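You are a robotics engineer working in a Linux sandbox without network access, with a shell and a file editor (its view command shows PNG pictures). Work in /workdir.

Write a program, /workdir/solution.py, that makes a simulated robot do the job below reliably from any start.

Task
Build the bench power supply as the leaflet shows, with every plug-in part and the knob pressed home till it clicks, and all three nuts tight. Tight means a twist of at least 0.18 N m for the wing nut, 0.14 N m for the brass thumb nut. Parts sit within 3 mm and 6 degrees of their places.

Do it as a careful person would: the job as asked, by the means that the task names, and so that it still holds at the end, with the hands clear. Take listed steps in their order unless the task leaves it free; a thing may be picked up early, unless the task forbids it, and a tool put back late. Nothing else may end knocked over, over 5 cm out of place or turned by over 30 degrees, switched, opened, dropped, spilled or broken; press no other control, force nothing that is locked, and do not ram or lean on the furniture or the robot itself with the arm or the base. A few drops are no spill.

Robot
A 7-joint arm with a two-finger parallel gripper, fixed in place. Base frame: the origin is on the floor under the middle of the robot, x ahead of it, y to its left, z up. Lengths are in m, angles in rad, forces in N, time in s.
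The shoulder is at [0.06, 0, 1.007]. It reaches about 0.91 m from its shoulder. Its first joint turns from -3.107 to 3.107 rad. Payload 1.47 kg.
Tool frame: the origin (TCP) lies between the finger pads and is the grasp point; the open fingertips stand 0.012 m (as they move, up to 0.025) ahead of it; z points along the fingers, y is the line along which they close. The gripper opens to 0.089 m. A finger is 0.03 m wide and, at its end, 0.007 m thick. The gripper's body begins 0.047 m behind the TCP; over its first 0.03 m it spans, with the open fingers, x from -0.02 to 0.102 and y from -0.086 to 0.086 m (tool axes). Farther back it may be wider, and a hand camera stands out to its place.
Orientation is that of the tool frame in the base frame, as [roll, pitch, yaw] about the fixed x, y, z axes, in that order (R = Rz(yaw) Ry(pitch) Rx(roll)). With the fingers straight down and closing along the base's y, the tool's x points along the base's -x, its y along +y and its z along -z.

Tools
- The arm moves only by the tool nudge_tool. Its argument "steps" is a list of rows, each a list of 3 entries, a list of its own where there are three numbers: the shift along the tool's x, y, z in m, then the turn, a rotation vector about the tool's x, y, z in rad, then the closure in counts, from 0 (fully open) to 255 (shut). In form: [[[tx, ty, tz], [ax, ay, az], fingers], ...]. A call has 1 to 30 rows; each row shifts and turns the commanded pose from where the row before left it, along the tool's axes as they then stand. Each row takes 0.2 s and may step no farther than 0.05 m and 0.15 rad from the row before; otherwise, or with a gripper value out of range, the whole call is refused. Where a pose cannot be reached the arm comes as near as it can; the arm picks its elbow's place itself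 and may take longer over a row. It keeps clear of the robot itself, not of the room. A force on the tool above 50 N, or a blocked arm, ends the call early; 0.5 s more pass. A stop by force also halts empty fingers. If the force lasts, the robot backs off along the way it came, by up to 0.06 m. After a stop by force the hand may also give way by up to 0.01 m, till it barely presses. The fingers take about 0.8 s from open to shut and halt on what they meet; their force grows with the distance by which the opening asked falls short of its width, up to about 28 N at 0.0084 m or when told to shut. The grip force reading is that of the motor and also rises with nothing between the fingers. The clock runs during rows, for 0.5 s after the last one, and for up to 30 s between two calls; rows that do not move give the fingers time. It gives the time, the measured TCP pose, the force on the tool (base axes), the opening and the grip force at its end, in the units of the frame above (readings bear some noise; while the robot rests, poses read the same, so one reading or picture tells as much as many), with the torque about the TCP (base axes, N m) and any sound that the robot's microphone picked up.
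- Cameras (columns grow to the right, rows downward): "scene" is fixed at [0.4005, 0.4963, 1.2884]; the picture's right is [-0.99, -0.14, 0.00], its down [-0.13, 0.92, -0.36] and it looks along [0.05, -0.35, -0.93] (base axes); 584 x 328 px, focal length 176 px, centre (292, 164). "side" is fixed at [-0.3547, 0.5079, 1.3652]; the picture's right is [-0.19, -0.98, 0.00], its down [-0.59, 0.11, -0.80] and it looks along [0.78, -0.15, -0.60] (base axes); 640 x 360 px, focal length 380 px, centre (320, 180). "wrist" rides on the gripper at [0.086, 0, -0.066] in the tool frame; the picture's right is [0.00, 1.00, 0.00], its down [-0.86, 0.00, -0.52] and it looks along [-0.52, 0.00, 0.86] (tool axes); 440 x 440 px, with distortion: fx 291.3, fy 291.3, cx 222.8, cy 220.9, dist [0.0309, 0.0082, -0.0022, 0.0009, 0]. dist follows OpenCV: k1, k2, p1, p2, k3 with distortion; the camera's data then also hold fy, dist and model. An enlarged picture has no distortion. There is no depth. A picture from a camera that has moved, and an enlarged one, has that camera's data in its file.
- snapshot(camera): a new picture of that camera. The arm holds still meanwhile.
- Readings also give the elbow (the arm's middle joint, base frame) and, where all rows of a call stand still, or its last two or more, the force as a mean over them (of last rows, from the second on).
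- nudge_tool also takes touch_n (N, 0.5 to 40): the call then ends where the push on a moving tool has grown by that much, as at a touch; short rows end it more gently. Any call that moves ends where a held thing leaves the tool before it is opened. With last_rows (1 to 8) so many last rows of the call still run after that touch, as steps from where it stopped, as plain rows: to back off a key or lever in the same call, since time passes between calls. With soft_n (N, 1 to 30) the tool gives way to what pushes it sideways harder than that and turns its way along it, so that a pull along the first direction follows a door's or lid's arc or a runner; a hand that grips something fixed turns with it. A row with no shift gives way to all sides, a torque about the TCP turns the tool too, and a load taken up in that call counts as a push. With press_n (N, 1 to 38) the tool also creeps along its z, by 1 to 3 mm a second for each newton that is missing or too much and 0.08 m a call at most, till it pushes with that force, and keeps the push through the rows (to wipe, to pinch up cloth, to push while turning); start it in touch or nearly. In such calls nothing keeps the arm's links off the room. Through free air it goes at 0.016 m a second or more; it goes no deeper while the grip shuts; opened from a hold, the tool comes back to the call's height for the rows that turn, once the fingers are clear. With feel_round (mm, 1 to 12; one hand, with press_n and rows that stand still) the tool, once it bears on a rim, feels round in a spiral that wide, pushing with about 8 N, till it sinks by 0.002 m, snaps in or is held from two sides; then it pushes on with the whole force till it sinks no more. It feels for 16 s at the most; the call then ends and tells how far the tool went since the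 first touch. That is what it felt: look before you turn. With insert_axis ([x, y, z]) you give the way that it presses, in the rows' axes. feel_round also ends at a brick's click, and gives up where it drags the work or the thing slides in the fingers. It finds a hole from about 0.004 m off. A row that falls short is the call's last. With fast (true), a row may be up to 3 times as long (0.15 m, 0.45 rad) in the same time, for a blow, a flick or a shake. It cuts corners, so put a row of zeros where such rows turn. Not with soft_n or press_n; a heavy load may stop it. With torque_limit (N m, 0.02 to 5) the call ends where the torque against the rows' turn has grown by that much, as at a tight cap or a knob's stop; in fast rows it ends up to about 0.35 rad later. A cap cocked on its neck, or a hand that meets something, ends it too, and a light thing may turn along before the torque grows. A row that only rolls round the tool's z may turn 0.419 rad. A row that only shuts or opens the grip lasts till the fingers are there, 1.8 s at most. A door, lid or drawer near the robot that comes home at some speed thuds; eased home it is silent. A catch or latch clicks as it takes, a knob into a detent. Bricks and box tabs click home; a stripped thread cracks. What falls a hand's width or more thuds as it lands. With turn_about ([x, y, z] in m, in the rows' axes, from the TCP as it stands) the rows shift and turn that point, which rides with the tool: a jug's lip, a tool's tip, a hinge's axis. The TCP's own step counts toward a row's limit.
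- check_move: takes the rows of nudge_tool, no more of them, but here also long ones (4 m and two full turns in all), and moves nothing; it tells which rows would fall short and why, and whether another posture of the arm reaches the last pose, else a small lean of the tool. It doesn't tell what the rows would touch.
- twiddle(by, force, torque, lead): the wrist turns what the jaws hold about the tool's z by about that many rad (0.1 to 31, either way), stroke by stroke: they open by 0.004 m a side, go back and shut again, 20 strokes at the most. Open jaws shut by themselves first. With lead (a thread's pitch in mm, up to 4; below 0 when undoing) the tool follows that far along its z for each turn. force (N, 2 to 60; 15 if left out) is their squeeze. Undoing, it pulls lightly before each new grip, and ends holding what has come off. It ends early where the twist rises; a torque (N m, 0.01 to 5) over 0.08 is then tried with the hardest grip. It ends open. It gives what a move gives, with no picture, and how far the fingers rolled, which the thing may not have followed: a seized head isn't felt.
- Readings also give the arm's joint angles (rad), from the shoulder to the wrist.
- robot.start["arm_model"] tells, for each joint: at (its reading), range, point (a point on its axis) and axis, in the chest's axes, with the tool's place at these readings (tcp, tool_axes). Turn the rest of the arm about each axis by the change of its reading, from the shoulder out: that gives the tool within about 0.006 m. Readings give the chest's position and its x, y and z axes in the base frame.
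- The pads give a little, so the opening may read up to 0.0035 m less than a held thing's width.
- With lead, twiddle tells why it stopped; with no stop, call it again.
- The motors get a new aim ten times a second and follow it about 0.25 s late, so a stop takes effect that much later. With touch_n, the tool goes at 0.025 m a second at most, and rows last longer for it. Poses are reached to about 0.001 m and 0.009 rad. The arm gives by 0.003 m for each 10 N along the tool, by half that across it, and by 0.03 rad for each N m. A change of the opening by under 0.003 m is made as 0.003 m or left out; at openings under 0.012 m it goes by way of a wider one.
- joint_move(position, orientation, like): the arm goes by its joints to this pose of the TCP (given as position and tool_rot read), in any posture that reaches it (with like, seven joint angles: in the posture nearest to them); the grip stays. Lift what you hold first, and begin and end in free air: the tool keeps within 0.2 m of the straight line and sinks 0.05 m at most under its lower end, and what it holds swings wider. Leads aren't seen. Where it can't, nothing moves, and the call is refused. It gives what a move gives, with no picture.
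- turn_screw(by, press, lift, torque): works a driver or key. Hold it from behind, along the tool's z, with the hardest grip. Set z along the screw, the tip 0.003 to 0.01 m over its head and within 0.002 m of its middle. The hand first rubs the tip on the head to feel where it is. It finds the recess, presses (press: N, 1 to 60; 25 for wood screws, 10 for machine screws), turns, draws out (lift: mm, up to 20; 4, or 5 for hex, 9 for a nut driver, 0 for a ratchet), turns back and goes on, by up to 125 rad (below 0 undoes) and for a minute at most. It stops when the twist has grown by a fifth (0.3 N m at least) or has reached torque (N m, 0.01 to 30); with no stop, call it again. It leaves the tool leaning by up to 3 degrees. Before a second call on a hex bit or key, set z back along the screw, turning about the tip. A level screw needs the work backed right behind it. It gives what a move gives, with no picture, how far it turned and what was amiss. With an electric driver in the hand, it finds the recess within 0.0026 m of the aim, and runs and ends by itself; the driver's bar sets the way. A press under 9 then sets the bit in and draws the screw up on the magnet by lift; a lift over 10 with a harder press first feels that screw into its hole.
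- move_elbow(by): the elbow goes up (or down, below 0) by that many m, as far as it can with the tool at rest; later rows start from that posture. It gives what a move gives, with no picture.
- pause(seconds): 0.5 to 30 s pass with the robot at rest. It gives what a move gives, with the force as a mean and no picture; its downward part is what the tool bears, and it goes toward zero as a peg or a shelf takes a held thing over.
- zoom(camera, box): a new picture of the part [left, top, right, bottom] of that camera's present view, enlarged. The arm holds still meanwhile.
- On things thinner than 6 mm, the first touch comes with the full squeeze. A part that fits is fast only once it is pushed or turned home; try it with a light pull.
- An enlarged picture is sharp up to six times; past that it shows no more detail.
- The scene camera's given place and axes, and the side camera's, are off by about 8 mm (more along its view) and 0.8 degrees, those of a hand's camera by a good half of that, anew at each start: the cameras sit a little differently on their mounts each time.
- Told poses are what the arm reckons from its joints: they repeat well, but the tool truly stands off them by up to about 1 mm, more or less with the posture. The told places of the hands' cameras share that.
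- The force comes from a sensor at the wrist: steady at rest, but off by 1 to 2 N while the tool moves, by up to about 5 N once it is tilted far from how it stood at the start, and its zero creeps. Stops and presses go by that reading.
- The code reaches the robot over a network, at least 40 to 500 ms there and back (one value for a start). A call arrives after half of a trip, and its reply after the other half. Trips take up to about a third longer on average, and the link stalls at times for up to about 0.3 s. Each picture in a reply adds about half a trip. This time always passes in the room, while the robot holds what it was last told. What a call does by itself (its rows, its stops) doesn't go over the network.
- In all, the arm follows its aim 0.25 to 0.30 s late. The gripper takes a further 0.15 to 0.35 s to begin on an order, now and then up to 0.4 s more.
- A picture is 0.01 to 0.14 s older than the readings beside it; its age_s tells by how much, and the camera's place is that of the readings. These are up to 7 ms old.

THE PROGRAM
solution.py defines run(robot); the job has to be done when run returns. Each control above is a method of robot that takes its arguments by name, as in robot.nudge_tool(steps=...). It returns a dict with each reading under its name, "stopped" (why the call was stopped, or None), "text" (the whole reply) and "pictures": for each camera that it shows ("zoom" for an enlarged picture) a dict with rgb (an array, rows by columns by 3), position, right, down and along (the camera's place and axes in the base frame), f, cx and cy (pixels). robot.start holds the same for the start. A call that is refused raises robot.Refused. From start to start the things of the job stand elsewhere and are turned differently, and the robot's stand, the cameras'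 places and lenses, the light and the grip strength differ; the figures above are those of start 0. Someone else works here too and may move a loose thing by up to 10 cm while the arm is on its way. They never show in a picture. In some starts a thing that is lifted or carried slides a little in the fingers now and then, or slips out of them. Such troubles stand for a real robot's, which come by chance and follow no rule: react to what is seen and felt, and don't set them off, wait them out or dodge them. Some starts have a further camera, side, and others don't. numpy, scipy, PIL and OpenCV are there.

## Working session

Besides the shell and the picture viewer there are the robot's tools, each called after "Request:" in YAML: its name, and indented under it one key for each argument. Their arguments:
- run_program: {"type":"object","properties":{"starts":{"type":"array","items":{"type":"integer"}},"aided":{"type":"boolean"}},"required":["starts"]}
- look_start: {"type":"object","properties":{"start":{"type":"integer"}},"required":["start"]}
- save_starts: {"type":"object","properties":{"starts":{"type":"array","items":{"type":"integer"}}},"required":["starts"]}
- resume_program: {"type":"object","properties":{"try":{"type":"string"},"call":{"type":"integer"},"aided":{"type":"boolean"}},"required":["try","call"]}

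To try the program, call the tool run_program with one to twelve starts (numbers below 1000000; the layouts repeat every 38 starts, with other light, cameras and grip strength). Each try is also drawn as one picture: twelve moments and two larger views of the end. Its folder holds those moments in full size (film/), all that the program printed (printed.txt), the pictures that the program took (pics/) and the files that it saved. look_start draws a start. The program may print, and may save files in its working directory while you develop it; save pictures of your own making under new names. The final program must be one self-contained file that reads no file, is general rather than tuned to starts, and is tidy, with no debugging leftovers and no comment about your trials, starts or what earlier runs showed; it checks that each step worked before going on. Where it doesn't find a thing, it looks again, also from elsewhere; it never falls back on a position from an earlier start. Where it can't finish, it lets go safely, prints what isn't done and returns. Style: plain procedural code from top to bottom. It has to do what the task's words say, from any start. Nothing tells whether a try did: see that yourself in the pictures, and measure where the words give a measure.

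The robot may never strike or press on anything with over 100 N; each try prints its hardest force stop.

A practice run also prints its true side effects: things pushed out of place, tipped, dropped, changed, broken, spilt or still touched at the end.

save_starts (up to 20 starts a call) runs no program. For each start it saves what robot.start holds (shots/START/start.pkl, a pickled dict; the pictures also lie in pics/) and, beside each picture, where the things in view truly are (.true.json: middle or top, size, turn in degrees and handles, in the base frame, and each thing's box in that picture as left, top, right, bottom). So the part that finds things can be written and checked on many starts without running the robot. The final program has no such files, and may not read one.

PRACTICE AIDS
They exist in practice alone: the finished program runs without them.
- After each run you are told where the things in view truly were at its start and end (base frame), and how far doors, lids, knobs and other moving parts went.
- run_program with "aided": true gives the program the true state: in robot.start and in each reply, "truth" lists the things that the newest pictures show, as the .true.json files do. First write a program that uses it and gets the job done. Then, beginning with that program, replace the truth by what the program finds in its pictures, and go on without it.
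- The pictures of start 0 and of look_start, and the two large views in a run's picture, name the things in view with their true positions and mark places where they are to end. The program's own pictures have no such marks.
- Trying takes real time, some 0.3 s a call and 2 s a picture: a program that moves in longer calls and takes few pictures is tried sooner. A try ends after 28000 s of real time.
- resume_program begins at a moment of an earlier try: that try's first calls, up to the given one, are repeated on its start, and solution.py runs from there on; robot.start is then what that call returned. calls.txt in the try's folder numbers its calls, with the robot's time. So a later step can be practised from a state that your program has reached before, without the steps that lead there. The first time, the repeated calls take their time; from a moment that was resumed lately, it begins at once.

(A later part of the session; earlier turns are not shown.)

```bash
cd /workdir; cat src/g_plan.py src/h_hand.py
```

```text
# ---------------------------------------------------------------- choosing a move
# A move is one grasp that takes a part from where it is to a goal; risks add up, 0.1 is small.

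STRAIGHT, SLIGHT, STEEP = (0,), (-28, -14, 14, 28), (-60, -52, -45, -37, -30, 30, 37, 45, 52, 60)
SLACKS = np.array([3.5, 1.8])
HOVER = 95.0


def spun(shape, pose):
    """The poses, turned about the part's axis, that are as good as this one."""
    step = 15 if shape['spins'] else 360 // shape['symmetry']
    return [pose @ frame(axes=turn(UP, angle)) for angle in range(0, 360, step)]


def rest_of(part):
    """The axis of the part that points up, and the like poses of the part that have it so."""
    shape, pose = part['shape'], part['pose']
    flip = frame(shape['middle'], turn((0, 1, 0), 180)) @ frame(-shape['middle'])
    if shape['reversible'] and pose[2, 2] < 0:
        pose = pose @ flip
    if shape['spins'] and abs(pose[2, 2]) < 0.7:
        pose = pose @ frame(axes=turn(UP, -np.degrees(np.arctan2(pose[2, 0], pose[2, 1]))))
    side = np.abs(pose[2, :3]).argmax()
    up = np.eye(3)[side] * np.sign(pose[2, side])
    if side == 2:
        return up, spun(shape, pose) if shape['symmetry'] == 0 else [pose]
    return up, [pose, pose @ flip] if shape['reversible'] else [pose]


def grasps(shape, up, leans):
    """For each orientation of the hand: the width, tool poses in the part's frame, their risks."""
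    for number, (axis, width, low, high, breadth, *at) in enumerate(shape['grips']):
        closing = np.eye(3)['xyz'.index(axis)]
        centre = np.r_[at or (0, 0), (low + high) / 2]
        extent = np.array([breadth, breadth, (high - low) / 2]) * (1 - closing)
        face = lattice(*[np.linspace(-e, e, 25)[1::2] if e else [0] for e in extent])
        size = 2 * np.linalg.norm(extent)
        for lean in leans if abs(closing @ up) < 0.5 else ():
            ahead = turn(closing, lean) @ -up
            for side in (closing,) if abs(up[2]) and not shape['symmetry'] else (closing, -closing):
                axes = np.array([np.cross(side, ahead), side, ahead]).T
                local, reach = face @ axes, np.abs(ahead) @ extent
                tips = lattice(np.arange(-18, 19, 3), [0], np.arange(-reach, reach + 4, 1 + reach / 20))
                inset = np.minimum(14.5 - np.abs(local[:, 0] - tips[:, :1]), tips[:, 2:] - 1 - local[:, 2])
                hold = size * np.clip(inset / 1.5, 0, 1).mean(1) ** (1 / np.count_nonzero(extent))
                slipping = np.exp(-hold / min(4.5, size / 4))
                risks = slipping + 0.01 * number ** 3 + (2e-4 if lean in STEEP else 1e-3) * tips[:, 0] ** 2
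                places = tips - UP * tip_depth(width)
                behind = ((shape['corners'] - centre) @ ahead).min() - places[:, 2]
                good = (risks < 0.4) & (behind > -42) & (np.abs(slipping - np.roll(slipping, 1)) > 5e-4)
                if good.any():
                    yield width, np.array([frame(centre + axes @ p, axes) for p in places[good]]), risks[good]


def crowding(maps, poses, width, slack):
    """The risk, at each tool pose, that the hand meets something."""
    fingers, shape, poses = finger_points(width, width + 2 * slack), poses.shape[:-2], poses.reshape(-1, 4, 4)
    room = headroom(maps[MARGINS[0]], poses, fingers[fingers[:, 2] > fingers[:, 2].max() - 0.1][::3])
    room[room > 0] = headroom(maps[9.0], poses[room > 0], BODY_POINTS) - 5
    room[room > 0] = headroom(maps[MARGINS[0]], poses[room > 0], fingers)
    free = room > 0
    if free.any():
        room[free] = np.max([np.minimum(m, 2 * headroom(maps[m], poses[free], fingers)) for m in MARGINS], 0)
    return np.where(room > 0.5, np.exp(-np.abs(room) / 0.8) + 0.035 * (SLACKS[0] - slack), np.inf).reshape(shape)


def reachable(job, tool, known):
    """Whether the arm reaches the pose and a place above it; known keeps the answers."""
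    key = (*np.round(tool[:3, :3].ravel() * 20), *np.round(tool[:3, 3] / 25))
    if key not in known:
        known[key] = all(posture(job, raised(tool, h)) is not None for h in (0, HOVER))
    return known[key]


def moves_to(job, part, maps, goals, leans):
    """The moves to any of the goals (pose, risk, drop and purpose of each), the least risky first."""
    shape, (up, starts) = part['shape'], rest_of(part)
    ends = np.array([raised(goal['pose'], goal['drop']) for goal in goals])
    normal = starts[0][:3, :3] @ up
    way_in = [frame(normal * h) for h in ((0, 7, 15, 25) if normal[2] < 0.995 else (0,))]
    hand, options = tool_pose(job)[:3, :3], []
    for width, tools, risks in grasps(shape, up, leans):
        usable = np.flatnonzero(ends[:, 2, :3] @ tools[0][:3, 2] < -0.47)
        if len(usable) == 0:
            continue
        taking = np.array(starts)[:, None] @ tools
        first = np.array([np.max([crowding(maps, way @ taking, width, slack) for way in way_in], 0)
                          for slack in SLACKS])
        open_to = np.flatnonzero(np.isfinite(first).any((0, 1)))
        if len(open_to):
            leaving = ends[usable, None] @ tools[open_to]
            last = np.array([crowding(maps, leaving, width, slack) for slack in SLACKS])
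            blind = headroom(maps[MARGINS[0]], taking[:, None, open_to], SIGHT_POINTS) < 0
            total = first.min(0)[:, None, open_to] + last.min(0) + risks[open_to] + 0.1 * blind
            for i, j in np.argwhere(np.isfinite(total).any(2)):
                k, goal = total[i, j].argmin(), goals[usable[j]]
                tool = taking[i, open_to[k]]
                turning = sum(3 - np.trace(tool[:3, :3].T @ other) for other in (hand, hand, leaving[j, k, :3, :3]))
                tried = sum(np.sum(tool[:3, :3] * axes) > 2.85 for axes in part['failed'])
                options.append(dict(
                    goal, part=part, width=width, normal=normal, tool=tool, end=leaving[j, k],
                    pose=goal['pose'] @ inverse(starts[i]) @ part['pose'],
                    risk=total[i, j, k] + goal['risk'] + 0.002 * turning + 0.06 * (leans == SLIGHT) + 0.1 * tried,
                    gaps=width + 2 * SLACKS[[first[:, i, open_to[k]].argmin(), last[:, j, k].argmin()]]))
    known = {}
    return (move for move in sorted(options, key=lambda m: m['risk'])
            if reachable(job, move['tool'], known) and reachable(job, move['end'], known))


def free_spots(job, part, maps, count=4):
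    """Places on the bare plate, clear of other things and handy for the arm, with their room."""
    heights = maps[MARGINS[0]]
    room = np.minimum(cv2.distanceTransform((heights < 0.5).astype('u1'), cv2.DIST_L2, 5),
                      2 * cv2.distanceTransform((heights > -0.5).astype('u1'), cv2.DIST_L2, 5))
    places = lattice(np.arange(-390, 390, 6), np.arange(-40, 260, 6), [0])
    room = height_at(room, places)
    reach = np.linalg.norm((places - shoulder(job))[:, :2], axis=1)
    worth = (np.minimum(room, 55) - 0.03 * np.linalg.norm(places - middle_of(part), axis=1)
             - 0.2 * np.maximum(np.abs(reach - 500) - 130, 0))
    spots = []
    for _ in range(count):
        best = worth.argmax()
        spots.append((places[best], room[best]))
        worth[np.linalg.norm(places - places[best], axis=1) < 70] = -np.inf
    return spots


def resting_goals(job, part, maps, rests, purpose, risk):
    """Goals on the bare plate, with the part turned by one of the rests."""
    shape, goals = part['shape'], []
    for rest in rests:
        points = (shape['corners'] - shape['middle']) @ rest.T
        radius, height = np.linalg.norm(points[:, :2], axis=1).max(), np.ptp(points[:, 2])
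        drops = (0.0, 3.0, 5.5) if height < 0.9 * 2 * radius else (0.0,)
        for place, room in free_spots(job, part, maps):
            outward = np.degrees(np.arctan2(*(place - shoulder(job))[1::-1]))
            goals += [dict(pose=frame(place - UP * points[:, 2].min(), turn(UP, outward + yaw) @ rest)
                           @ frame(-shape['middle']), drop=drop, purpose=purpose, name=(*place, yaw),
                           risk=risk + 0.01 * drop + np.exp((radius + 4 - room) / 5))
                      for yaw in range(0, 360, 45) for drop in drops if room > radius + 4]
    return goals


def holder_goals(part, maps):
    """Goals in the part's holders, where these are free."""
    shape = part['shape']
    return [dict(pose=pose, drop=drop, purpose='hold', risk=0.12 + 0.012 * drop)
            for x, y in shape['holders'] for pose in spun(shape, frame((x, y, 8))) for drop in (0.0, 2.0)
            if headroom(maps[3.0], pose, shape['body']) > -0.5]


def onward_goals(job, part, maps):
    """Goals that bring the part nearer to being mounted, each lot with the hand's leans for it."""
    shape, up = part['shape'], rest_of(part)[0]
    drops, lift = ((0.0,), part['entry']) if part['fixing'] == 'screw' else ((0.0, 2.0, 4.0), 0)
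    seats = [dict(pose=raised(pose, lift), drop=drop, purpose='mount', risk=0.012 * drop + 0.1 * (up[2] < 0.5))
             for pose in spun(shape, job['board'] @ part['seat']) for drop in drops]
    if up[2] > 0.5:
        return [(seats, STRAIGHT), (seats if part['fixing'] != 'screw' else [], SLIGHT)]
    if up[2] < -0.5:
        return [(resting_goals(job, part, maps, resting_turns(shape)[2:4], 'turn', 0.0), STEEP)]
    if shape['holders']:
        return [(seats + holder_goals(part, maps), STEEP)]
    return [(resting_goals(job, part, maps, [np.eye(3)], 'turn', 0.0), STEEP)]


def least_risky(job, part, maps, lots):
    best = dict(risk=np.inf)
    for goals, leans in lots:
        if goals and best['risk'] > 0.17:
            best = min(best, next(moves_to(job, part, maps, goals, leans), best), key=lambda m: m['risk'])
    return best


def onward_move(job, part, maps):
    return least_risky(job, part, maps, onward_goals(job, part, maps))


def shifting_move(job, part, maps, tried=()):
    """The best move that puts the part on a free spot with the same side up."""
    goals = resting_goals(job, part, maps, [swing(rest_of(part)[0] + 1e-9, UP)], 'shift', 0.1)
    goals = [goal for goal in goals if goal['name'] not in tried]
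    return least_risky(job, part, maps, [(goals, STRAIGHT), (goals, SLIGHT)])


def choose_move(job, part):
    """The next move for a part: onward, else to a better spot, else one that clears its way."""
    maps = height_maps(job, part)
    best, tried = onward_move(job, part, maps), []
    while best['risk'] > 0.35 and len(tried) < 6:
        move = shifting_move(job, part, maps, tried)
        if move['risk'] >= best['risk']:
            break
        tried.append(move['name'])
        after = onward_move(job, dict(part, pose=move['pose']), maps)['risk']
        best = min(best, dict(move, risk=move['risk'] + max(after - 0.15, 0)), key=lambda m: m['risk'])
    neighbours = sorted((p for p in others(job, part) if p['pose'] is not None and not p['placed']),
                        key=lambda p: np.linalg.norm(middle_of(p) - middle_of(part)) - p['shape']['radius'])
    for other in neighbours[:3]:
        move = shifting_move(job, other, height_maps(job, other)) if best['risk'] > 0.5 else best
        if move['risk'] < best['risk']:
            trial = dict(job, parts=[dict(p, pose=move['pose']) if p is other else p for p in job['parts']])
            maps = height_maps(trial, part)
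            after = min(onward_move(trial, part, maps)['risk'], shifting_move(trial, part, maps)['risk'] + 0.1)
            best = min(best, dict(move, risk=move['risk'] + after), key=lambda m: m['risk'])
    if not np.isfinite(best['risk']):
        lose(part, middle_of(part))
        raise Setback('there is no room to take hold of it')
    return best


# ---------------------------------------------------------------- taking and putting down

def creep(job, pose, back, heights, touch=4.0):
    """Closes in on a pose by stages, from the side of back, until the tool touches something.
    Gives how far short of the pose the tool stands, and whether it touched."""
    for height in heights:
        goal = shifted(pose, back * height)
        for _ in range(2):
            before = tool_pose(job)
            stride = np.clip(np.linalg.norm((goal - before)[:3, 3]) / 5, 1.0, 4.0)
            stopped = nudge(job, rows_through(job, [goal], stride), touch_n=touch)
            debug('  creep', height, np.round((tool_pose(job) - goal)[:3, 3], 2), np.round(np.degrees(rotation_vector(tool_pose(job)[:3, :3] @ goal[:3, :3].T)), 2), job['reply']['ft_force'], stopped and stopped[:25])
            if not stopped or height == heights[-1]:
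                break
        if stopped:
            break
        mend_aim(job)
    return float((tool_pose(job) - pose)[:3, 3] @ back), bool(stopped)


def look_closely(job, move):
    """Finds the part anew on the way down to it."""
    part = move['part']
    middle, radius = middle_of(part), part['shape']['radius']
    job['gap'] = move['gaps'][0]
    above = shifted(move['tool'], 25 * move['normal'])
    go(job, raised(above, HOVER - 25), height_maps(job))
    views = [look(job, middle, radius + 40)]
    travel(job, raised(above, 22))
    views.append(look(job, middle, radius + 12))
    found = find_part(job, part, views, middle[:2] - 35, middle[:2] + 35)
    debug_found('close', job, part, found, views)
    if not convincing(job, part, found, max(0.5, 0.59 - 0.03 * part['misses'])):
        part['misses'] += 1
        part['failed'].append(move['tool'][:3, :3])
        lose(part, middle)
        raise Setback(f'the {part["name"]} is not where it was seen')
    note_pose(job, part, found['pose'])


def approach(job, part):
    """Brings the hand over the part, or over one in its way; gives the move."""
    move = choose_move(job, part)
    for _ in range(3):
        debug_move(move)
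        look_closely(job, move)
        planned, move = move, choose_move(job, part)
        change = inverse(planned['tool']) @ move['tool']
        if move['part'] is planned['part'] and np.linalg.norm(change[:3, 3]) < 25 and np.trace(change[:3, :3]) > 2.8:
            debug_move(move)
            return move
    before = move['part']['pose']
    look_closely(job, move)
    drift = apply(move['part']['pose'] @ inverse(before), middle_of(move['part'])) - middle_of(move['part'])
    if np.linalg.norm(drift) > 2:
        raise Setback(f'the views of the {move["part"]["name"]} do not agree')
    return move


def pose_in_hand(shape, before, tool, view, margin):
    """How a held shape sits between the pads, the share of its edges that agree, and whether it has
    slid. One picture tells little of its distance and pitch, so a slide has to be the better
    account of it by the margin."""
    middle = apply(before, shape['middle'])
    sight = unit(middle - LENS[:3, 3])

    def change(pose, start):
        moved_by = inverse(tool) @ pose @ inverse(start)
        return apply(moved_by, middle) - middle, rotation_vector(moved_by)

    def fitted(start, reaches, firmness):
        def between_pads(pose):
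            shift, spin = change(pose, start)
            return np.r_[firmness * shift @ sight, 0.5 * shift[1], spin * (100, 15 * firmness, 100)]

        pose = fit_edges(shape, tool @ start, [view], reaches, belief=between_pads)
        return pose, edge_share(shape, pose, [view])

    def oddness(shift, spin):
        return np.linalg.norm(shift * (0.01, 0.02, 0.005), axis=-1) + 0.15 * spin

    def worth(fit):
        shift, spin = change(fit[0], before)
        return fit[1] - oddness(shift, np.linalg.norm(spin))

    kept, share = max((fitted(before, (reach, 0.6, 0.5, 0.4), 40) for reach in (0.7, 1.5)), key=worth)
    if share < 0.96 - margin:
        slides = lattice(np.arange(-36, 37) * 0.35, np.arange(-2, 3) * 0.35, np.arange(-4, 5) * 2.5)
        slides = slides @ np.array([np.cross((0, 1, 0), sight), (0, 1, 0), sight])
        pitches = np.arange(-30, 31, 2.0)
        turned = [frame(middle, turn((0, 1, 0), pitch)) @ frame(-middle) @ before for pitch in pitches]
        scores = scan_edges(shape, tool @ turned, slides @ tool[:3, :3].T, view)
        scores = scores / max(scores.max(), 1e-6) - oddness(slides, np.radians(np.abs(pitches))[:, None])
        starts = [before]
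        for _ in range(6):
            i, j = np.unravel_index(scores.argmax(), scores.shape)
            starts.append(shifted(turned[i], slides[j]))
            scores[np.ix_(np.abs(pitches - pitches[i]) < 3, np.linalg.norm(slides - slides[j], axis=1) < 1.5)] = -9
        slid = max((fitted(start, (0.8, 0.6, 0.5, 0.4), 0.7) for start in starts), key=worth)
        if worth(slid) > worth((kept, share)) + margin:
            return inverse(tool) @ slid[0], slid[1], True
    return inverse(tool) @ kept, share, False


def check_hold(job, margin=0.08):
    """Measures how the held part sits between the pads, in case it has slid. Gives the view, or
    None if other things hide most of the part."""
    part, before = job['held'], job['in_hand']
    shape, pose = part['shape'], tool_pose(job) @ before
    middle = apply(pose, shape['middle'])
    view = look(job, middle, shape['radius'] + 14)
    in_the_open = len(outline(shape, pose, view, view['screens'])[0])
    view['screens'] += near(FURNITURE + solids_of(others(job)), (middle + view['camera'][:3, 3]) / 2, 60)
    if len(outline(shape, pose, view, view['screens'])[0]) <= 0.4 * in_the_open:
        debug('  hidden in hand')
        return None
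    in_hand, edges, slid = pose_in_hand(job['likeness'], before, tool_pose(job), view, margin)
    debug_found('SLID' if slid else 'held' if margin < 0.1 else 'ref', job, part, dict(pose=tool_pose(job) @ in_hand, edges=edges, colour=0, flat=True), [view], tool_pose(job) @ before, tool_pose(job))
    if edges < 0.45:
        raise Setback(f'the {part["name"]} does not sit in the fingers as it should')
    job.update(in_hand=in_hand, slid=job['slid'] or slid)
    return view


def grip(job, move):
    """Goes down round the part and shuts the fingers; notes how the part looks between them."""
    part, normal, width = move['part'], move['normal'], move['width']
    tool, pose = move['tool'], part['pose']
    low_wing = part['name'] == 'wing nut' and abs(pose[2, 2]) < 0.7
    top = (apply(pose, part['shape']['corners']) @ normal).max()
    depth = top - (apply(tool, finger_points(width, move['gaps'][0])) @ normal).min()
    job['gap'] = move['gaps'][0]
    travel(job, shifted(tool, normal * (depth + 12)))
    short, touched = creep(job, tool, normal, (depth + 4, 3, -6 if low_wing else 0), 3.0)
    if short > 3:
        raise Setback(f'a finger met something {short:.0f} mm short of the grasp')
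    if touched and not low_wing:
        travel(job, shifted(job['aim'], normal))
    gap = set_gap(job, width - part['shape']['squeeze'])
    debug('  grip', width, gap, job['reply']['grip_force'], job['reply']['ft_force'], 'short', round(short, 2), touched)
    if not max(width - 4.5, width / 2) < gap < width + 2.5:
        raise Setback(f'the fingers closed to {gap:.0f} mm instead of {width:.0f} mm')
    job.update(held=part, move=move, likeness=part['shape'], slid=False, in_hand=inverse(tool_pose(job)) @ pose)
    job['in_hand'][1, 3] = (inverse(tool) @ pose)[1, 3]
    view = check_hold(job, 0.22)
    if view:
        job['likeness'] = as_seen(part['shape'], tool_pose(job) @ job['in_hand'], view)


def take(job, move):
    """Grips the part and lifts it clear. If that fails it is left where it is, to be sought anew."""
    part = move['part']
    middle = middle_of(part)
    try:
        grip(job, move)
        if creep(job, shifted(job['aim'], move['normal'] * 14), -move['normal'], (0,), 10.0)[0] > 5:
            raise Setback(f'the {part["name"]} does not come away')
    except Setback:
        part['failed'].append(move['tool'][:3, :3])
        lose(part, middle)
        job['held'] = None
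        set_gap(job, max(move['gaps'][0], job['reply']['finger_gap'] * 1000 + 3))
        raise


def end_of(job, move):
    """The tool's pose that brings the held part, as it now sits, to the goal of the move, and
    how far above that pose the hand has to stop."""
    end, maps = move['pose'] @ inverse(job['in_hand']), height_maps(job)
    for drop in move['drop'] + np.arange(5.0):
        if np.isfinite(crowding(maps, raised(end, drop + 0.7), move['width'], SLACKS[-1])):
            if posture(job, end, 2.95) is not None:
                return end, drop
    raise Setback(f'the {move["part"]["name"]} has slid too far in the fingers')


def release(job, gap):
    """Opens the fingers and lifts them clear of the part."""
    part = job['held']
    part['pose'], job['held'] = tool_pose(job) @ job['in_hand'], None
    set_gap(job, gap)
    top = apply(part['pose'], part['shape']['corners'])[:, 2].max()
    rise = top + 8 - apply(tool_pose(job), finger_points(gap, gap))[:, 2].min()
    travel(job, raised(job['aim'], max(rise, 8)), stride=8.0)


def lay_down(job, move, end):
    """Lowers the held part till it stands on the plate, and lets go of it."""
    part = move['part']
    short, touched = creep(job, end, UP, (5, -6 if job['slid'] else -3))
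    debug('  down', round(short, 2), touched)
    if short > (8 if job['slid'] else 4):
        job['felt'].append(rod(60, (0, 45), 'any', at=apply(end @ job['in_hand'], part['shape']['middle'])[:2]))
        raise Setback(f'the {part["name"]} met something {short:.0f} mm above the plate')
    release(job, move['gaps'][1])
    note_pose(job, part, part['pose'])


def set_down(job, move):
    """Stands or lays the held part on the plate."""
    go(job, raised(move['end'], 18), height_maps(job))
    check_hold(job)
    lay_down(job, move, raised(*end_of(job, move)))


def put_aside(job):
    """Lays the held part on a free spot the way it was taken up, to take it anew."""
    part, move, maps = job['held'], job['move'], height_maps(job)
    goals = holder_goals(part, maps) if in_holder(part['pose']) else []
    goals += resting_goals(job, part, maps, [part['pose'][:3, :3]], 'shift', 0.3)
    ends = np.array([raised(goal['pose'], goal['drop']) for goal in goals]).reshape(-1, 4, 4) @ inverse(job['in_hand'])
    risks = (np.minimum(crowding(maps, ends, move['width'], SLACKS[0]), 1) + [goal['risk'] for goal in goals]
             - 0.01 * np.sum(ends[:, :3, :3] * tool_pose(job)[:3, :3], (1, 2)))
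    for i in np.argsort(risks):
        if reachable(job, ends[i], {}):
            aside = dict(move, **goals[i], end=ends[i], gaps=[move['width'] + 2 * SLACKS[0]] * 2)
            if aside['purpose'] == 'hold':
                return put_in_holder(job, aside)
            go(job, raised(ends[i], 18), maps)
            return lay_down(job, aside, ends[i])
    raise Setback('there is no free spot to put it on')
```

```bash
cd /workdir; cat src/i_mount.py src/j_job.py src/z_main.py src/z_dev.py src/y_debug.py build.sh
```

```text
# ---------------------------------------------------------------- fitting the parts

DOWN = turn((0, 1, 0), 180)

# For each nut: the width gripped, the opening that clears it, the twist that it needs and the
# twist that it is given (N m), and the angle of the steps that draw it up.
NUTS = {'wing nut': (3.0, 42.0, 0.18, 0.29, 0.1), 'thumb nut': (19.8, 25.5, 0.14, 0.2, 0.3)}


def follow_plate(job, shape, pose):
    """How a fixed shape is seen to lie from here, against where it is thought to be. The plate
    creeps under pushes, so the bench frame takes up half of what is seen."""
    view, middle, screens = look(job), tool_pose(job)[:3, 3], solids_of(others(job))
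    if job['held']:
        screens += moved(job['held']['shape']['solids'], tool_pose(job) @ job['in_hand'])

    def belief(other):
        error = other @ inverse(pose)
        return np.r_[(apply(error, middle) - middle) * 0.5, rotation_vector(error) * (1000, 1000, 100)]

    shifts = lattice(*[np.arange(-12, 13) * 0.5] * 2, [0])
    scores = scan_edges(shape, [pose], shifts, view, screens)[0]
    starts = (pose, shifted(pose, shifts[scores.argmax()]))
    fits = [fit_edges(shape, start, [view], (1.5, 1.0, 0.8, 0.7), screens, belief) for start in starts]
    confirmed, length, found = max(((*edge_support(shape, fit, [view], screens), fit) for fit in fits),
                                   key=lambda rated: rated[0])
    error = found @ inverse(pose)
    debug('  local', np.round(apply(error, middle) - middle, 2), np.round(np.degrees(rotation_vector(error)), 2), round(confirmed), round(length))
    debug_shot('local', view, shape, found, screens)
    if confirmed < max(40, 0.45 * length):
        return frame()
    half = frame(middle, turn(UP, np.degrees(rotation_vector(error)[2]) / 2)) @ frame(-middle)
    half = shifted(half, (apply(error, middle) - middle) * (0.5, 0.5, 0))
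    move_frame(job, half)
    return inverse(half) @ error


def press(job, force, rows=6, **options):
    """Pushes down and eases off again. Under load the arm skids outward; it is aimed against that."""
    inward = unit((shoulder(job) - tool_pose(job)[:3, 3]) * [1, 1, 0])
    way = (job['aim'][:3, :3].T @ unit(0.2 * inward * (force > 12) - UP)).tolist()
    nudge(job, still(job, rows), press_n=force, insert_axis=way, **options)
    debug_rep(job, 'press %s %s' % (force, options))
    nudge(job, still(job, 5), press_n=2, insert_axis=way)
    debug_rep(job, 'ease')


def lower_in(job, move, entry, slack):
    """Lowers the held part to within slack of the goal of the move; it meets its stud, socket or
    holder at entry above that goal. Where it stands on the rim it is felt in, or aimed anew."""
    part, holding = move['part'], move['purpose'] == 'hold'
    first = entry - (0 if holding else part['shape']['corners'][:, 2].min())
    for attempt in range(3):
        go(job, raised(move['pose'] @ inverse(job['in_hand']), first + 12), height_maps(job))
        check_hold(job)
        end, drop = end_of(job, move)
        end = follow_plate(job, *((job['holders'], frame()) if holding else (job['sockets'], job['board']))) @ end
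        travel(job, raised(end, first + 8))
        short, _ = creep(job, end, UP, (first + 4, max(entry + 2, drop + 3), drop or -2.5))
        if drop + slack < short < entry + 0.5:
            short, _ = creep(job, end, UP, (drop or -2.5,), 8.0)
        if drop + slack < short < entry + 3.5:
            press(job, 9, feel_round=2.0 + attempt)
        *aside, short = (tool_pose(job) - end)[:3, 3]
        debug('  in', attempt, round(short, 2), 'drop', drop, np.round(aside, 2))
        if short <= drop + slack and np.linalg.norm(aside) < 5:
            return
        creep(job, raised(job['aim'], max(first + 4 - short, 3)), -UP, (0,), 12.0)
        if job['slid'] and attempt:
            break
    raise Setback(f'the {part["name"]} does not go into its place')


def put_in_holder(job, move):
    lower_in(job, move, 6.0, 1.8)
    release(job, move['gaps'][1])
    move['part']['pose'][2, 3] = move['pose'][2, 3]


def mount(job, move):
    """Brings the held part onto its stud or into its socket; a plug is pressed home at once."""
    part, clicks = move['part'], job['clicks']
    if part['fixing'] == 'screw':
        lower_in(job, dict(move, pose=raised(move['pose'], -2.5)), 2.5, 1.7)
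    else:
        lower_in(job, move, part['entry'], 4.0 if part['fixing'] == 'plug' else 2.5)
    if part['fixing'] == 'plug' and move['drop'] == 0 and job['clicks'] == clicks:
        press(job, 23)
    release(job, move['gaps'][1])
    part.update(placed=True, done=part['fixing'] == 'plug' and job['clicks'] > clicks)
    part['pose'] = seated_pose(job, part, part['pose'], part['fixing'] == 'screw')


def seated_pose(job, part, pose, keep_height=False):
    """The part's pose on its seat that is nearest to this pose."""
    seat = job['board'] @ part['seat']
    if keep_height:
        seat[2, 3] = pose[2, 3]
    if part['shape']['spins'] and part['shape']['symmetry']:
        return seat @ frame(axes=turn(UP, np.degrees(np.arctan2(pose[1, 0], pose[0, 0]))))
    return max(spun(part['shape'], seat), key=lambda like: like[:3, 0] @ pose[:3, 0])


def stand_over(job, part, height, gap, yaws):
    """Brings the fingers, pointing down and this far apart, over the part's axis, turned to it by
    one of the yaws; gives the tool's pose with their tips at the height on the part."""
    maps, job['gap'] = height_maps(job, part), gap
    tools = np.array([part['pose'] @ frame(UP * (height + tip_depth(gap)), turn(UP, yaw) @ DOWN) for yaw in yaws])
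    risks = np.minimum(crowding(maps, tools, gap, 1.0), 1) - 0.02 * tools[:, :3, 0] @ tool_pose(job)[:3, 0]
    for tool in tools[np.argsort(risks)]:
        if posture(job, tool) is not None:
            go(job, raised(tool, part['shape']['corners'][:, 2].max() - height + 10), height_maps(job))
            return follow_plate(job, job['sockets'], job['board']) @ tool
    raise Setback(f'the {part["name"]} is out of reach')


def push_home(job, part):
    """Presses a plug that stands in its socket with the shut fingertips, till it clicks."""
    clicks = job['clicks']
    tool = stand_over(job, part, part['shape']['corners'][:, 2].max(), 0.0, (0, 90, 180, 270))
    if not creep(job, tool, UP, (6, -3))[1]:
        raise Setback(f'the {part["name"]} is not felt in its socket')
    for force in (26, 36):
        if job['clicks'] == clicks:
            press(job, force)
    high = (tool_pose(job) - tool)[2, 3]
    debug('  pushed', round(high, 2), job['clicks'] - clicks)
    travel(job, raised(tool, 15), stride=8.0)
    if job['clicks'] == clicks and high > 0.7:
        part.update(pose=raised(part['pose'], high), placed=False)
        raise Setback(f'the {part["name"]} did not click; it stands {high:.1f} mm high')


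def roll(job, angle, lift=0.0, **options):
    count = int(abs(angle) / 0.4) + 1
    row = [[0, 0, -lift / count / 1000], [0, 0, angle / count], counts(job['gap'])]
    return nudge(job, [row] * count, **options)


def grip_nut(job, part):
    """Shuts the fingers on the nut; gives the twist that was read with nothing in them."""
    width, idle = NUTS[part['name']][0], job['reply']['wrist_torque'][2]
    gap = set_gap(job, 0.0)
    if not max(width - 4.5, 1) < gap < width + 3:
        raise Setback(f'the fingers closed to {gap:.0f} mm on the {part["name"]}')
    return idle


def tighten(job, part):
    """Runs a nut down its stud, a turn to a stroke, and then draws it up by small steps. The fingers
    follow the wings down; a thumb nut is always taken from just above the panel."""
    width, clear, needed, wanted, step = NUTS[part['name']]
    winged, rise = part['shape']['symmetry'] > 0, (part['pose'] - job['board'] @ part['seat'])[2, 3]
    tool = stand_over(job, part, 10 if winged else 3.5 - rise, clear, range(0, 360, 180 if winged else 30))
    tool = raised(tool, tip_depth(width) - tip_depth(clear))
    if creep(job, tool, UP, (4, 0), 3.0)[0] > 3:
        raise Setback(f'a finger met something at the {part["name"]}')
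    debug_twiddle(job, part, clear)
    idle, twists, turned = [grip_nut(job, part)], [0.0] * 3, 0.0
    in_hand = inverse(tool_pose(job)) @ part['pose']
    while min(twists[-2:]) < wanted and turned < 75 and len(twists) < 36:
        room = job['reply']["joints allow a turn about the tool's z of"][0] - 0.25
        if room < 0.4:
            set_gap(job, clear)
            roll(job, -2 * np.pi, 0.0 if winged else (tool - job['aim'])[2, 3])
            idle.append(grip_nut(job, part))
        elif max(twists[-3:]) > 0.05:
            roll(job, step)
            twists.append(job['reply']['wrist_torque'][2] - np.mean(idle))
        else:
            turned += room
            if roll(job, room, press_n=2, torque_limit=0.11):
                twists.append(0.11)
        debug_rep(job, 'turn %.1f' % turned)
        part['pose'] = seated_pose(job, part, tool_pose(job) @ in_hand, True)
    set_gap(job, clear)
    travel(job, raised(tool_pose(job), 25), stride=8.0)
    reached = max(np.median(twists[i:i + 3]) for i in range(len(twists) - 2))
    debug('  twists', np.array(twists), np.array(idle), round(reached, 3))
    if reached < needed + 0.015:
        raise Setback(f'the {part["name"]} took a twist of only {reached:.2f} N m')
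    part['pose'] = seated_pose(job, part, part['pose'])


def seen_on_seat(job, part, views):
    """What merit() makes of the part on its stud or in its socket, if the views show it there."""
    shape, screens = part['shape'], moved(SOCKETS, job['board']) + solids_of(others(job, part))
    if not views:
        return None
    seats = spun(shape, job['board'] @ part['seat'])[:12 if shape['spins'] and shape['symmetry'] else 1]
    seats = seats if part['pose'] is None else [seated_pose(job, part, part['pose'])]
    rises = lattice([0], [0], np.arange(-1.5, part['entry'], 0.4))
    scores = sum(scan_edges(shape, seats, rises, view, near(screens, seats[0][:3, 3], 60)) for view in views)
    i, j = np.unravel_index((scores * (1 - 0.01 * rises[:, 2])).argmax(), scores.shape)
    start = shifted(seats[i], rises[j])

    def guided(pose):
        return np.r_[(pose - start)[:3, 3] * (2, 2, 0.5), level(pose) / 30]

    pose = fit_edges(shape, start, views, (1.2, 0.8, 0.6), screens, guided)
    expect_others(job, part, views)
    found = merit(shape, pose, views, screens)
    debug_found('seat', job, part, found, views, start)
    debug('  rise', round(pose[2, 3] - seats[0][2, 3], 2))
    return found if found['edges'] > (0.5 if found['colour'] > -0.3 else 0.63) else None


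def confirm(job, part):
    """Checks by eye that the part lies on its seat, from more sides if there is doubt."""
    seat = job['board'] @ part['seat']
    middle, radius = apply(seat, part['shape']['middle']), part['shape']['radius']
    views = []
    for bearing in (None, 90, -90):
        if bearing is None:
            travel(job, raised(job['aim'], 25))
        else:
            go_to_see(job, middle, 150 + radius, bearing, 35, height_maps(job))
        views.append(look(job, middle, radius + 12))
        found = seen_on_seat(job, part, views)
        if found and abs(found['pose'][2, 3] - seat[2, 3]) < 2:
            return
    if not found:
        raise Setback(f'the {part["name"]} is not seen on its seat')
    part.update(pose=found['pose'], placed=part['fixing'] == 'screw')
    raise Setback(f'the {part["name"]} stands {part["pose"][2, 3] - seat[2, 3]:.0f} mm above its seat')


# ---------------------------------------------------------------- the job

PATIENCE = 8


def review(job, views):
    """Finds the loose parts in the views anew, as any of them may have been moved."""
    for part in job['parts']:
        shown = [] if part['pose'] is None or part['placed'] else seeing(views, middle_of(part))
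        if len(shown) > 1:
            expect_others(job, part, shown)
            found = rate(job, part, part['pose'], shown, False)
            if not convincing(job, part, found, 0.55):
                found = find_part(job, part, views, middle_of(part)[:2] - 120, middle_of(part)[:2] + 120)
                debug_found('review', job, part, found, views)
                if convincing(job, part, found, 0.55):
                    note_pose(job, part, found['pose'])
    job['felt'] = []


def search(job, part):
    """Looks for a part round the place where it was last, then all over the desk from more sides."""
    last, seat = part['last'], part['seat'][:3, 3]
    bearings = np.roll([(-90, 90), (0, 180), (-135, 45), (-45, 135)], -part['searches'], 0)
    part['searches'] += 1
    nearby = [np.clip(last * (1, 1, 0), (-330, 40, 0), (380, 170, 0))]
    for number, (zones, sides) in enumerate(zip([nearby, ZONES, ZONES, ZONES], bearings)):
        views = [view for middle in zones for view in survey_views(job, middle, sides)]
        on_seat = np.linalg.norm((last - seat)[:2]) < 30 and seen_on_seat(job, part, seeing(views, seat))
        finds = [find_part(job, part, views, *bounds) for bounds in ((last[:2] - 50, last[:2] + 50), DESK)]
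        for f in finds: debug_found('search', job, part, f, views)
        finds = [found for found in finds if convincing(job, part, found, 0.58 - 0.045 * number)]
        found = max(finds, key=lambda found: found['total'], default=None)
        if on_seat and (not found or on_seat['total'] > 0.8 * found['total']):
            part.update(pose=on_seat['pose'], placed=True)
        elif found:
            note_pose(job, part, found['pose'])
        if part['pose'] is not None:
            return review(job, views)
    raise Setback(f'the {part["name"]} is nowhere to be seen')


def rise_clear(job):
    """Lifts the hand straight up, gently at first, till nothing is near it."""
    job['aim'] = tool_pose(job)
    lift = 15 - headroom(height_maps(job)[9.0], job['aim'], hand_points(job))
    if lift > 0 and creep(job, raised(job['aim'], min(lift, 90)), -UP, (0,), 12.0)[1]:
        raise Setback('the hand is held back')


def let_go(job):
    """After a setback: puts down what is held and gets the open hand clear."""
    part = job['held']
    if part:
        try:
            rise_clear(job)
            put_aside(job)
        except Setback as setback:
            debug('SETBACK in let_go', setback)
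            if job['held']:
                job['held'] = None
                lose(part, apply(tool_pose(job) @ job['in_hand'], part['shape']['middle']))
    gap = job['reply']['finger_gap'] * 1000
    if job['gap'] < max(gap - 1, 1):
        set_gap(job, gap + 6)
    rise_clear(job)


def next_step(job, part):
    """Does the next thing that the part needs."""
    if part['pose'] is None:
        search(job, part)
    elif not part['placed']:
        move = approach(job, part)
        take(job, move)
        {'mount': mount, 'hold': put_in_holder}.get(move['purpose'], set_down)(job, move)
    else:
        try:
            for step in {'plug': [push_home], 'screw': [tighten, confirm], 'slide': [confirm]}[part['fixing']]:
                step(job, part)
        except Setback:
            if part['placed']:
                lose(part, middle_of(part))
            raise
        part['done'] = True


def fit(job, part):
    """Takes a part through all its steps, and starts anew from what is seen after each setback."""
    setbacks, upset, job['floor'] = 0, False, floor_of(job)
    for _ in range(30):
        try:
            if upset:
                let_go(job)
            next_step(job, part)
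            upset = False
        except Setback as setback:
            debug('SETBACK', part['name'], setback); debug_save(job, 'setback')
            print(f'{part["name"]}: {setback}')
            setbacks, upset = setbacks + 1, True
        if part['done']:
            debug_save(job, part['name'])
            return
        if setbacks == PATIENCE:
            break
    raise Setback(f'the {part["name"]} could not be fitted')


def finish(job):
    """Lets go, lifts the hand well clear and tells what is not done."""
    try:
        let_go(job)
        travel(job, raised(job['aim'], 60))
    except Setback as setback:
        print(f'While drawing back: {setback}')
    missing = [part['name'] for part in job['parts'] if not part['done']]
    print('Not done: ' + ', '.join(missing) if missing else 'The power supply is built.')


def run(robot):
    robot = Counted(robot)
    job = debug_load(robot, STATE) if STATE else new_job(robot)
    try:
        if not STATE:
            find_bench(job)
            calibrate(job)
            survey(job)
            debug_save(job, 'survey')
        for part in job['parts']:
            if not part['done']:
                fit(job, part)
    except Setback as setback:
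        print(f'Stopped: {setback}')
    finish(job)
    debug_save(job, 'end')


def run(robot):
    import traceback
    robot = Counted(robot)
    job = debug_load(robot, STATE) if STATE else new_job(robot)
    try:
        if not STATE:
            find_bench(job)
            calibrate(job)
            survey(job)
            debug_save(job, 'survey')
        skipped = 0
        for number, part in enumerate(job['parts']):
            if not part['done'] and number in WANTED and skipped < 2 and time.time() - T0 < LIMIT:
                try:
                    fit(job, part)
                except Setback as setback:
                    print(f'Skipped: {setback}')
                    skipped += 1
                    let_go(job)
    except Setback as setback:
        print(f'Stopped: {setback}')
    except Exception:
        debug('CRASH', traceback.format_exc()); print('CRASH')
    finish(job)
    debug_save(job, 'end')
PATIENCE, LIMIT, WANTED = 4, 4200, range(20)


import pickle, time, zlib, base64
LOGF, SHOTS, CALLS = [], [], [0]
np.set_printoptions(suppress=True, precision=2, linewidth=200)
def debug(*a):
    if not LOGF: LOGF.append(open('log.txt', 'w'))
    print('%4d' % CALLS[0], *a, file=LOGF[0], flush=True)
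def slim(v):
    return {k: x for k, x in v.items() if k in ('rgb', 'f', 'told', 'camera', 'centre', 'screens', 'range')}
class Counted:
    def __init__(self, robot): self.r = robot; self.start = robot.start; self.Refused = robot.Refused
    def __getattr__(self, name):
        def call(**k):
            CALLS[0] += 1
            r = getattr(self.r, name)(**k)
            with open('calls_full.txt', 'a') as f: print(CALLS[0], name, {a: (b if a != 'steps' else len(b)) for a, b in k.items()}, '\n   ', ' | '.join(r['text'].split('\n')), file=f)
            return r
        return call
def debug_lean(t):
    return '%d%s' % (degrees_between(t[:3, 2], -UP), 'h' if t[2, 0] > 0.05 else 'l' if t[2, 0] < -0.05 else '')
def debug_move(m):
    debug(' move', m['part']['name'], m['purpose'], '%.2f' % m['risk'], debug_lean(m['tool']), debug_lean(m['end']), 'w', m['width'], 'drop', m['drop'], m['gaps'], 'tcp in part', apply(inverse(m['part']['pose']), m['tool'][:3, 3]), 'to', m['pose'][:3, 3])
def debug_rep(job, tag):
    r = job['reply']; t = tool_pose(job)
    debug('  ', tag, (t @ job['in_hand'] if job['held'] else t)[:3, 3], 'aim', (job['aim'] - t)[:3, 3], r['ft_force'], r['wrist_torque'], r['finger_gap'], [l[:60] for l in r['text'].split('\n')[10:] if not l.startswith(('chest', 'joint', 'elbow'))])
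def debug_shot(tag, view, shape, pose, screens=(), whole=True):
    size = 220
    c, d = project(view, apply(pose, shape['middle'])); h = shape['radius'] * 1.3 * view['f'] / d
    if whole: c, h = np.array([220, 220]), 220
    k = size / 2 / h; M = np.array([[k, 0, size / 2 - k * c[0]], [0, k, size / 2 - k * c[1]]])
    im = cv2.warpAffine(np.ascontiguousarray(view['rgb'][..., ::-1]), M, (size, size), flags=cv2.INTER_CUBIC)
    pts = outline(shape, pose, view, [*screens, *view['screens']])[1]
    for p in project(view, apply(pose, pts))[0] * k + M[:, 2]:
        cv2.circle(im, tuple(np.round(p).astype(int).tolist()), 0, (255, 0, 255) if shape.get('colour') not in ('purple', 'red', 'rubber') else (0, 255, 0), -1)
    t = '%d %s' % (CALLS[0], tag); cv2.putText(im, t, (2, 11), 0, 0.4, (0, 0, 0), 2); cv2.putText(im, t, (2, 11), 0, 0.4, (0, 255, 255), 1)
    SHOTS.append(1); cv2.imwrite('s%03d_%s.jpg' % (len(SHOTS), tag.split()[0].split('*')[0]), im, [1, 92])
def debug_found(tag, job, part, found, views, before=None, axes=None):
    if found is None: return debug(' ', tag, part['name'], 'NONE')
    pose = found['pose']; before = part['pose'] if before is None else before; m = apply(pose, part['shape']['middle'])
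    A = np.eye(3) if axes is None else axes[:3, :3]
    change = '' if before is None else ((m - apply(before, part['shape']['middle'])) @ A, np.degrees(rotation_vector(pose[:3, :3] @ before[:3, :3].T)) @ A)
    debug(' ', tag, part['name'], 'c%.2f e%.2f' % (found['colour'], found['edges']), '' if found['flat'] else 'LEAN', m, 'up', pose[2, :3], *change)
    vs = sorted(seeing(views, m), key=lambda v: -v['f'] / v['range'] if tag != 'survey' else np.abs(project(v, m)[0] - 220).max())
    if vs: debug_shot('%s %.2f %.2f' % (tag, found['colour'], found['edges']), vs[0], part['shape'], pose, whole=False)
    if tag not in ('survey', 'review') and (found['edges'] < 0.7 or KEEP): pickle.dump(dict(views=[slim(v) for v in views], state=debug_state(job), index=[p is part for p in job['parts']].index(True), found=found, before=before, tool=tool_pose(job)), open('v%04d_%s.pkl' % (CALLS[0], tag.split('*')[0]), 'wb'))
def debug_state(job):
    s = {k: v for k, v in job.items() if k not in ('robot', 'move', 'parts', 'held', 'sockets', 'holders', 'ground', 'skyline', 'floor', 'lens', 'reply', 'likeness')}
    s['likeness_edges'] = job['likeness']['edges'] if job['held'] else None
    s['lens'] = dict({k: v for k, v in job['lens'].items() if k in ('f', 'cx', 'cy')}, rgb=np.zeros((440, 1), 'u1'))
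    s['reply'] = {k: v for k, v in job['reply'].items() if k != 'pictures'}
    s['parts'] = [{k: p[k] for k in p if k not in ('shape', 'seat', 'entry', 'fixing')} for p in job['parts']]
    s['held'] = next((i for i, p in enumerate(job['parts']) if p is job['held']), None)
    s['move'] = job.get('move') and dict(job['move'], part=None)
    return s
T0 = time.time()
def debug_save(job, tag=''):
    debug('CHECKPOINT', tag, 'clock %.0f cpu %.0f real %.0f' % (job['reply']['clock'], time.process_time(), time.time() - T0)); pickle.dump(debug_state(job), open('c%04d.pkl' % CALLS[0], 'wb'))
def debug_load(robot, s):
    if isinstance(s, str): s = pickle.loads(zlib.decompress(base64.b64decode(s)))
    ground = draw_heights(np.full(MAP_SIZE, DESK_TOP, 'f4'), GROUND + FURNITURE)
    job = dict(s, robot=robot, parts=make_parts(), sockets=make_shape(SOCKETS, 2.5, 3000), holders=make_shape(HOLDERS, 2.0, 1500), ground=ground, skyline=widen(ground, 45))
    for p, q in zip(job['parts'], s['parts']): p.update(q)
    job['held'] = None if s['held'] is None else job['parts'][s['held']]; job['floor'] = floor_of(job); job.setdefault('tool', told_pose(job['reply'])); job.setdefault('felt', []); job.setdefault('clicks', 0)
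    if job.get('move'): job['move']['part'] = job['held']
    if job['held']: job['likeness'] = dict(job['held']['shape'], edges=s['likeness_edges']) if 'likeness_edges' in s else job['held']['shape']
    return job
STATE = None
KEEP = False
def debug_twiddle(job, part, clear):
    if part['name'] == 'thumb nut' and part['seat'][0, 3] < 0:
        for _ in range(2):
            listen(job, job['robot'].twiddle(by=31, force=28, torque=0.2, lead=0.2)); job['aim'] = tool_pose(job)
            debug('  TWIDDLE', job['reply']['clock'], round(time.time() - T0), tool_pose(job)[:3, 3], [l for l in job['reply']['text'].split('\n')[7:] if not l.startswith(('chest', 'joint', 'elbow'))])
            if job['reply']['stopped']: break
#!/bin/bash
# build.sh MAIN [CHECKPOINT.pkl] : concatenates the sources, with src/MAIN.py as the last piece
cd /workdir; cat src/[a-x]_*.py src/y_debug.py > solution.py
if [ -n "$2" ]; then python -c "
import zlib,base64,sys,re
print('STATE =',repr(base64.b64encode(zlib.compress(open('$2','rb').read())).decode())); print('CALLS[0] =',int('$2'[-8:-4]))" >> solution.py; fi
cat src/$1.py >> solution.py
```

```bash
cd /workdir; cat tmp/off.py tmp/t_find.py tmp/runfind.sh tmp/lg.sh tmp/ins.py tmp/ed.py; ls runs | tail -30; ls -la tmp/sv; du -sh runs; df -h /workdir | tail -1
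```

```text
# offline helpers
import sys,pickle,glob,json,time,os,numpy as np,cv2
sys.path.insert(0,'/workdir')
import solution as S
from solution import *
np.set_printoptions(suppress=True,precision=2,linewidth=170)
class R: pass
def fatten(v):
    v=dict(v); t=v['rgb'].astype('f4'); v['tone']=cv2.GaussianBlur(t,(0,0),0.7); v['smooth']=cv2.GaussianBlur(t,(0,0),1.6); return v
def mkjob(s):
    r=R(); r.start=pickle.load(open(f'/workdir/shots/{s%38 if s%38<20 else 0}/start.pkl','rb')); return new_job(r)
def overlay(view,items,scale=2,screens=()):
    im=cv2.resize(view['rgb'][...,::-1],None,fx=scale,fy=scale,interpolation=cv2.INTER_CUBIC)
    for shape,pose,*col in items:
        seen,pts=outline(shape,pose,view,screens)
        for p in (project(view,apply(pose,pts))[0]+0.5)*scale-0.5:
            cv2.circle(im,tuple(np.round(p).astype(int)),0 if scale<3 else 1,col[0] if col else (255,0,255),-1)
    return im
def crop(view,shape,pose,size=150,r=None):
    c,d=project(view,apply(pose,shape['middle'])); h=(r or shape['radius']*1.35)*view['f']/d; k=size/2/h
    M=np.array([[k,0,size/2-k*c[0]],[0,k,size/2-k*c[1]]])
    im=cv2.warpAffine(np.ascontiguousarray(view['rgb'][...,::-1]),M,(size,size),flags=cv2.INTER_CUBIC)
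    seen,pts=outline(shape,pose,view)
    for p in project(view,apply(pose,pts))[0]*k+M[:,2]:
        cv2.circle(im,tuple(np.round(p).astype(int)),0,(255,0,255) if shape.get('colour') not in('purple','red') else (0,255,0),-1)
    return im
def sheet(ims,n,out='/workdir/tmp/t.png'):
    h=max(i.shape[0] for i in ims); w=max(i.shape[1] for i in ims)
    o=np.zeros((h*((len(ims)+n-1)//n),w*n,3),np.uint8)
    for k,i in enumerate(ims): o[k//n*h:k//n*h+i.shape[0],k%n*w:k%n*w+i.shape[1]]=i
    cv2.imwrite(out,o)
def label(im,t,y=11):
    cv2.putText(im,t,(2,y),0,0.38,(0,0,0),2); cv2.putText(im,t,(2,y),0,0.38,(0,255,255),1); return im
def picview(job,path,gap=89,dist=300.):
    d=json.load(open(path[:-4]+'.json')); d['rgb']=cv2.imread(path)[...,::-1].copy()
    axes=Rotation.from_matrix(np.array([d['right'],d['down'],d['along']]).T).as_matrix()
    tool=frame(np.array(d['position'])*1000,axes)@inverse(frame((85.7,0.9,-67.3),LENS[:3,:3]))
    job['reply']=dict(position=tool[:3,3]/1000,tool_rot=Rotation.from_matrix(tool[:3,:3]).as_euler('xyz'),finger_gap=gap/1000)
    return make_view(job,d,dist)
def loadv(f):
    d=pickle.load(open(f,'rb')); job=debug_load(None,d['state']); return d,job,job['parts'][d['index']],[fatten(v) for v in d['views']]
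def old(v):
    R=np.array(v['R']); R=R if R[2,2]<0 and abs(np.linalg.det(R)-1)<.01 else R
    return fatten(dict(rgb=v['rgb'],f=v['f'],centre=np.array([v['cx'],v['cy']])-0.5,camera=frame(v['c'],R),screens=[],range=200.))
from off import *
LEFT=['transformer','rubber pad','clamp disc','rectifier','yellow fuse','red fuse','knob','wing nut']
RIGHT=['regulator card','capacitor','purple relay','orange relay','white relay','terminal block','thumb nut','spacer']
ims=[]
for s in map(int,sys.argv[1:]):
    job=mkjob(s); D=pickle.load(open(f'sv/{s}.pkl','rb')); job.update(D); job['floor']=floor_of(job); V=[fatten(v) for v in D['V']]; t=time.time(); out=[]
    for names,views,lo,hi in ((LEFT,V[:8],(-445,-85),(-100,290)),(RIGHT,V[8:],(100,-85),(520,290))):
        for n in names:
            for p in job['parts']:
                if p['name']==n:
                    r=find_part(job,p,views,lo,hi)
                    if r is None: print('none',n); continue
                    p['pose']=r['pose']; m=middle_of(p)
                    vs=sorted(seeing(views,m),key=lambda v:np.abs(project(v,m)[0]-220).max())
                    im=crop(vs[0],p['shape'],p['pose'],100); label(im,'%.2f %.2f %s'%(r['colour'],r['edges'],'' if r['flat'] else 'LEAN')); label(im,'%d t%.0f z%.1f'%(s,degrees_between(p['pose'][:3,2],UP),headroom(job['floor'][0],p['pose'],p['shape']['hull'])),97); ims.append(im)
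    print(s,time.time()-t)
    pickle.dump([p['pose'] for p in job['parts']],open(f'sv/{s}_poses.pkl','wb'))
sheet(ims,19,'/workdir/tmp/t_%s.png'%sys.argv[1])
export OMP_NUM_THREADS=1 OPENBLAS_NUM_THREADS=1
python3 t_find.py $1 & python3 t_find.py $2; wait
set -- $(echo $1 | cut -d' ' -f1) $(echo $2 | cut -d' ' -f1)
python3 -c "
import cv2,numpy as np; cv2.imwrite('t.png',np.vstack([cv2.imread('t_$1.png'),cv2.imread('t_$2.png')]))"
#!/bin/bash
# lg.sh RUN FROM TO [exclude-regex] [width]
awk -v a=$2 -v b=$3 '$1>=a && $1<=b' /workdir/runs/$1/log.txt | grep -v -E "${4:-creep|review}" | sed -E 's/\[ +/[/g; s/ +\]/]/g; s/ +/ /g; s/tcp in part/@/; s/\. /. /g' | cut -c1-${5:-150}
import sys,re,glob
# ins.py RUNPREFIX [part filter]: one line per insertion attempt
def nums(s): return [float(x) for x in re.findall(r'-?\d+\.?\d*(?:e-?\d+)?',s)]
rows=[]
for f in sorted(glob.glob(f'/workdir/runs/{sys.argv[1]}*/log.txt')):
    st=f.split('start')[1].split('/')[0]; cur=None
    for l in open(f):
        w=l.split()
        if len(w)<2: continue
        if w[1]=='move':
            m=re.search(r'move (.*) (mount|hold|turn|shift) \S+ (\S+) (\S+) w (\S+) drop (\S+)',l); name,purpose,lean,wd,drop=m[1],m[2],m[4],m[5],m[6]
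        elif w[1] in('held','SLID'): held=w[1][0]; ev=''
        elif w[1]=='local': loc=nums(l[l.index('['):])[:2]; ev=''
        elif w[1]=='creep' and 'stopped' in l and 'ev' in dir():
            v=nums(l[l.index('creep')+5:]); ev+=' T%.1f(%.1f,%.1f)'%(v[0]+v[3],v[1],v[2])
        elif w[1]=='press':
            v=nums(l[l.index('}')+1:]); ev+=' P%s z%.1f tz%.2f%s'%(w[2],v[2],v[11],' SNAP' if 'snap' in l else '')
            if w[2]!='9' and rows: rows[-1][1]+=ev[ev.rindex(' P'):]
        elif w[1]=='in':
            rows.append([name,'%s/%s %s %s w%s d%s L%s %s loc(%.1f,%.1f)%s =>%s'%(st,w[0],name[:6],purpose[0],wd,drop[0],lean,held,*loc,ev,w[3])])
for n,r in sorted(rows,key=lambda r:r[0].split()[-1]):
    if len(sys.argv)<3 or re.search(sys.argv[2],r) or re.search(sys.argv[2],n): print(r)
def sub(f,a,b,n=1):
    s=open('/workdir/src/'+f).read(); assert s.count(a)>=1,(f,a)
    assert n!=1 or s.count(a)==1,(f,a,s.count(a)); open('/workdir/src/'+f,'w').write(s.replace(a,b))
def between(f,a,b,new):
    s=open('/workdir/src/'+f).read(); i=s.index(a); j=s.index(b,i+1) if b else len(s)
    open('/workdir/src/'+f,'w').write(s[:i]+new+s[j:])
010_start8
010_start9
011_start1
012_start1
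013_start1
014_start1
015_start1
016_start1
017_start1
018_start1
019_start1
020_start1
021_start1
022_start1
023_start1
024_start0
024_start2
024_start4
025_start0
025_start1
025_start10
025_start11
025_start2
025_start3
025_start4
025_start5
025_start6
025_start7
025_start8
025_start9
total 63988
drwxr-xr-x 2 agent agent    4096 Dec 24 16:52 .
drwxr-xr-x 5 agent agent    4096 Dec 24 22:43 ..
-rw-r--r-- 1 agent agent 9355026 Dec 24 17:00 0.pkl
-rw-r--r-- 1 agent agent    3163 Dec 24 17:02 0_poses.pkl
-rw-r--r-- 1 agent agent 9355026 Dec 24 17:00 1.pkl
-rw-r--r-- 1 agent agent 9355026 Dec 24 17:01 10.pkl
-rw-r--r-- 1 agent agent    3163 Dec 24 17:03 10_poses.pkl
-rw-r--r-- 1 agent agent    3163 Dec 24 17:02 1_poses.pkl
-rw-r--r-- 1 agent agent 9355026 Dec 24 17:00 2.pkl
-rw-r--r-- 1 agent agent    3163 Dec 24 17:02 2_poses.pkl
-rw-r--r-- 1 agent agent 9355026 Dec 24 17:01 4.pkl
-rw-r--r-- 1 agent agent    3163 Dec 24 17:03 4_poses.pkl
-rw-r--r-- 1 agent agent 9355026 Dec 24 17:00 7.pkl
-rw-r--r-- 1 agent agent    3163 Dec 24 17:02 7_poses.pkl
-rw-r--r-- 1 agent agent 9355026 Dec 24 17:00 9.pkl
-rw-r--r-- 1 agent agent    3163 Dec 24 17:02 9_poses.pkl
2.1G	runs
/dev/vda        252G  3.8G   78G   5% /
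```

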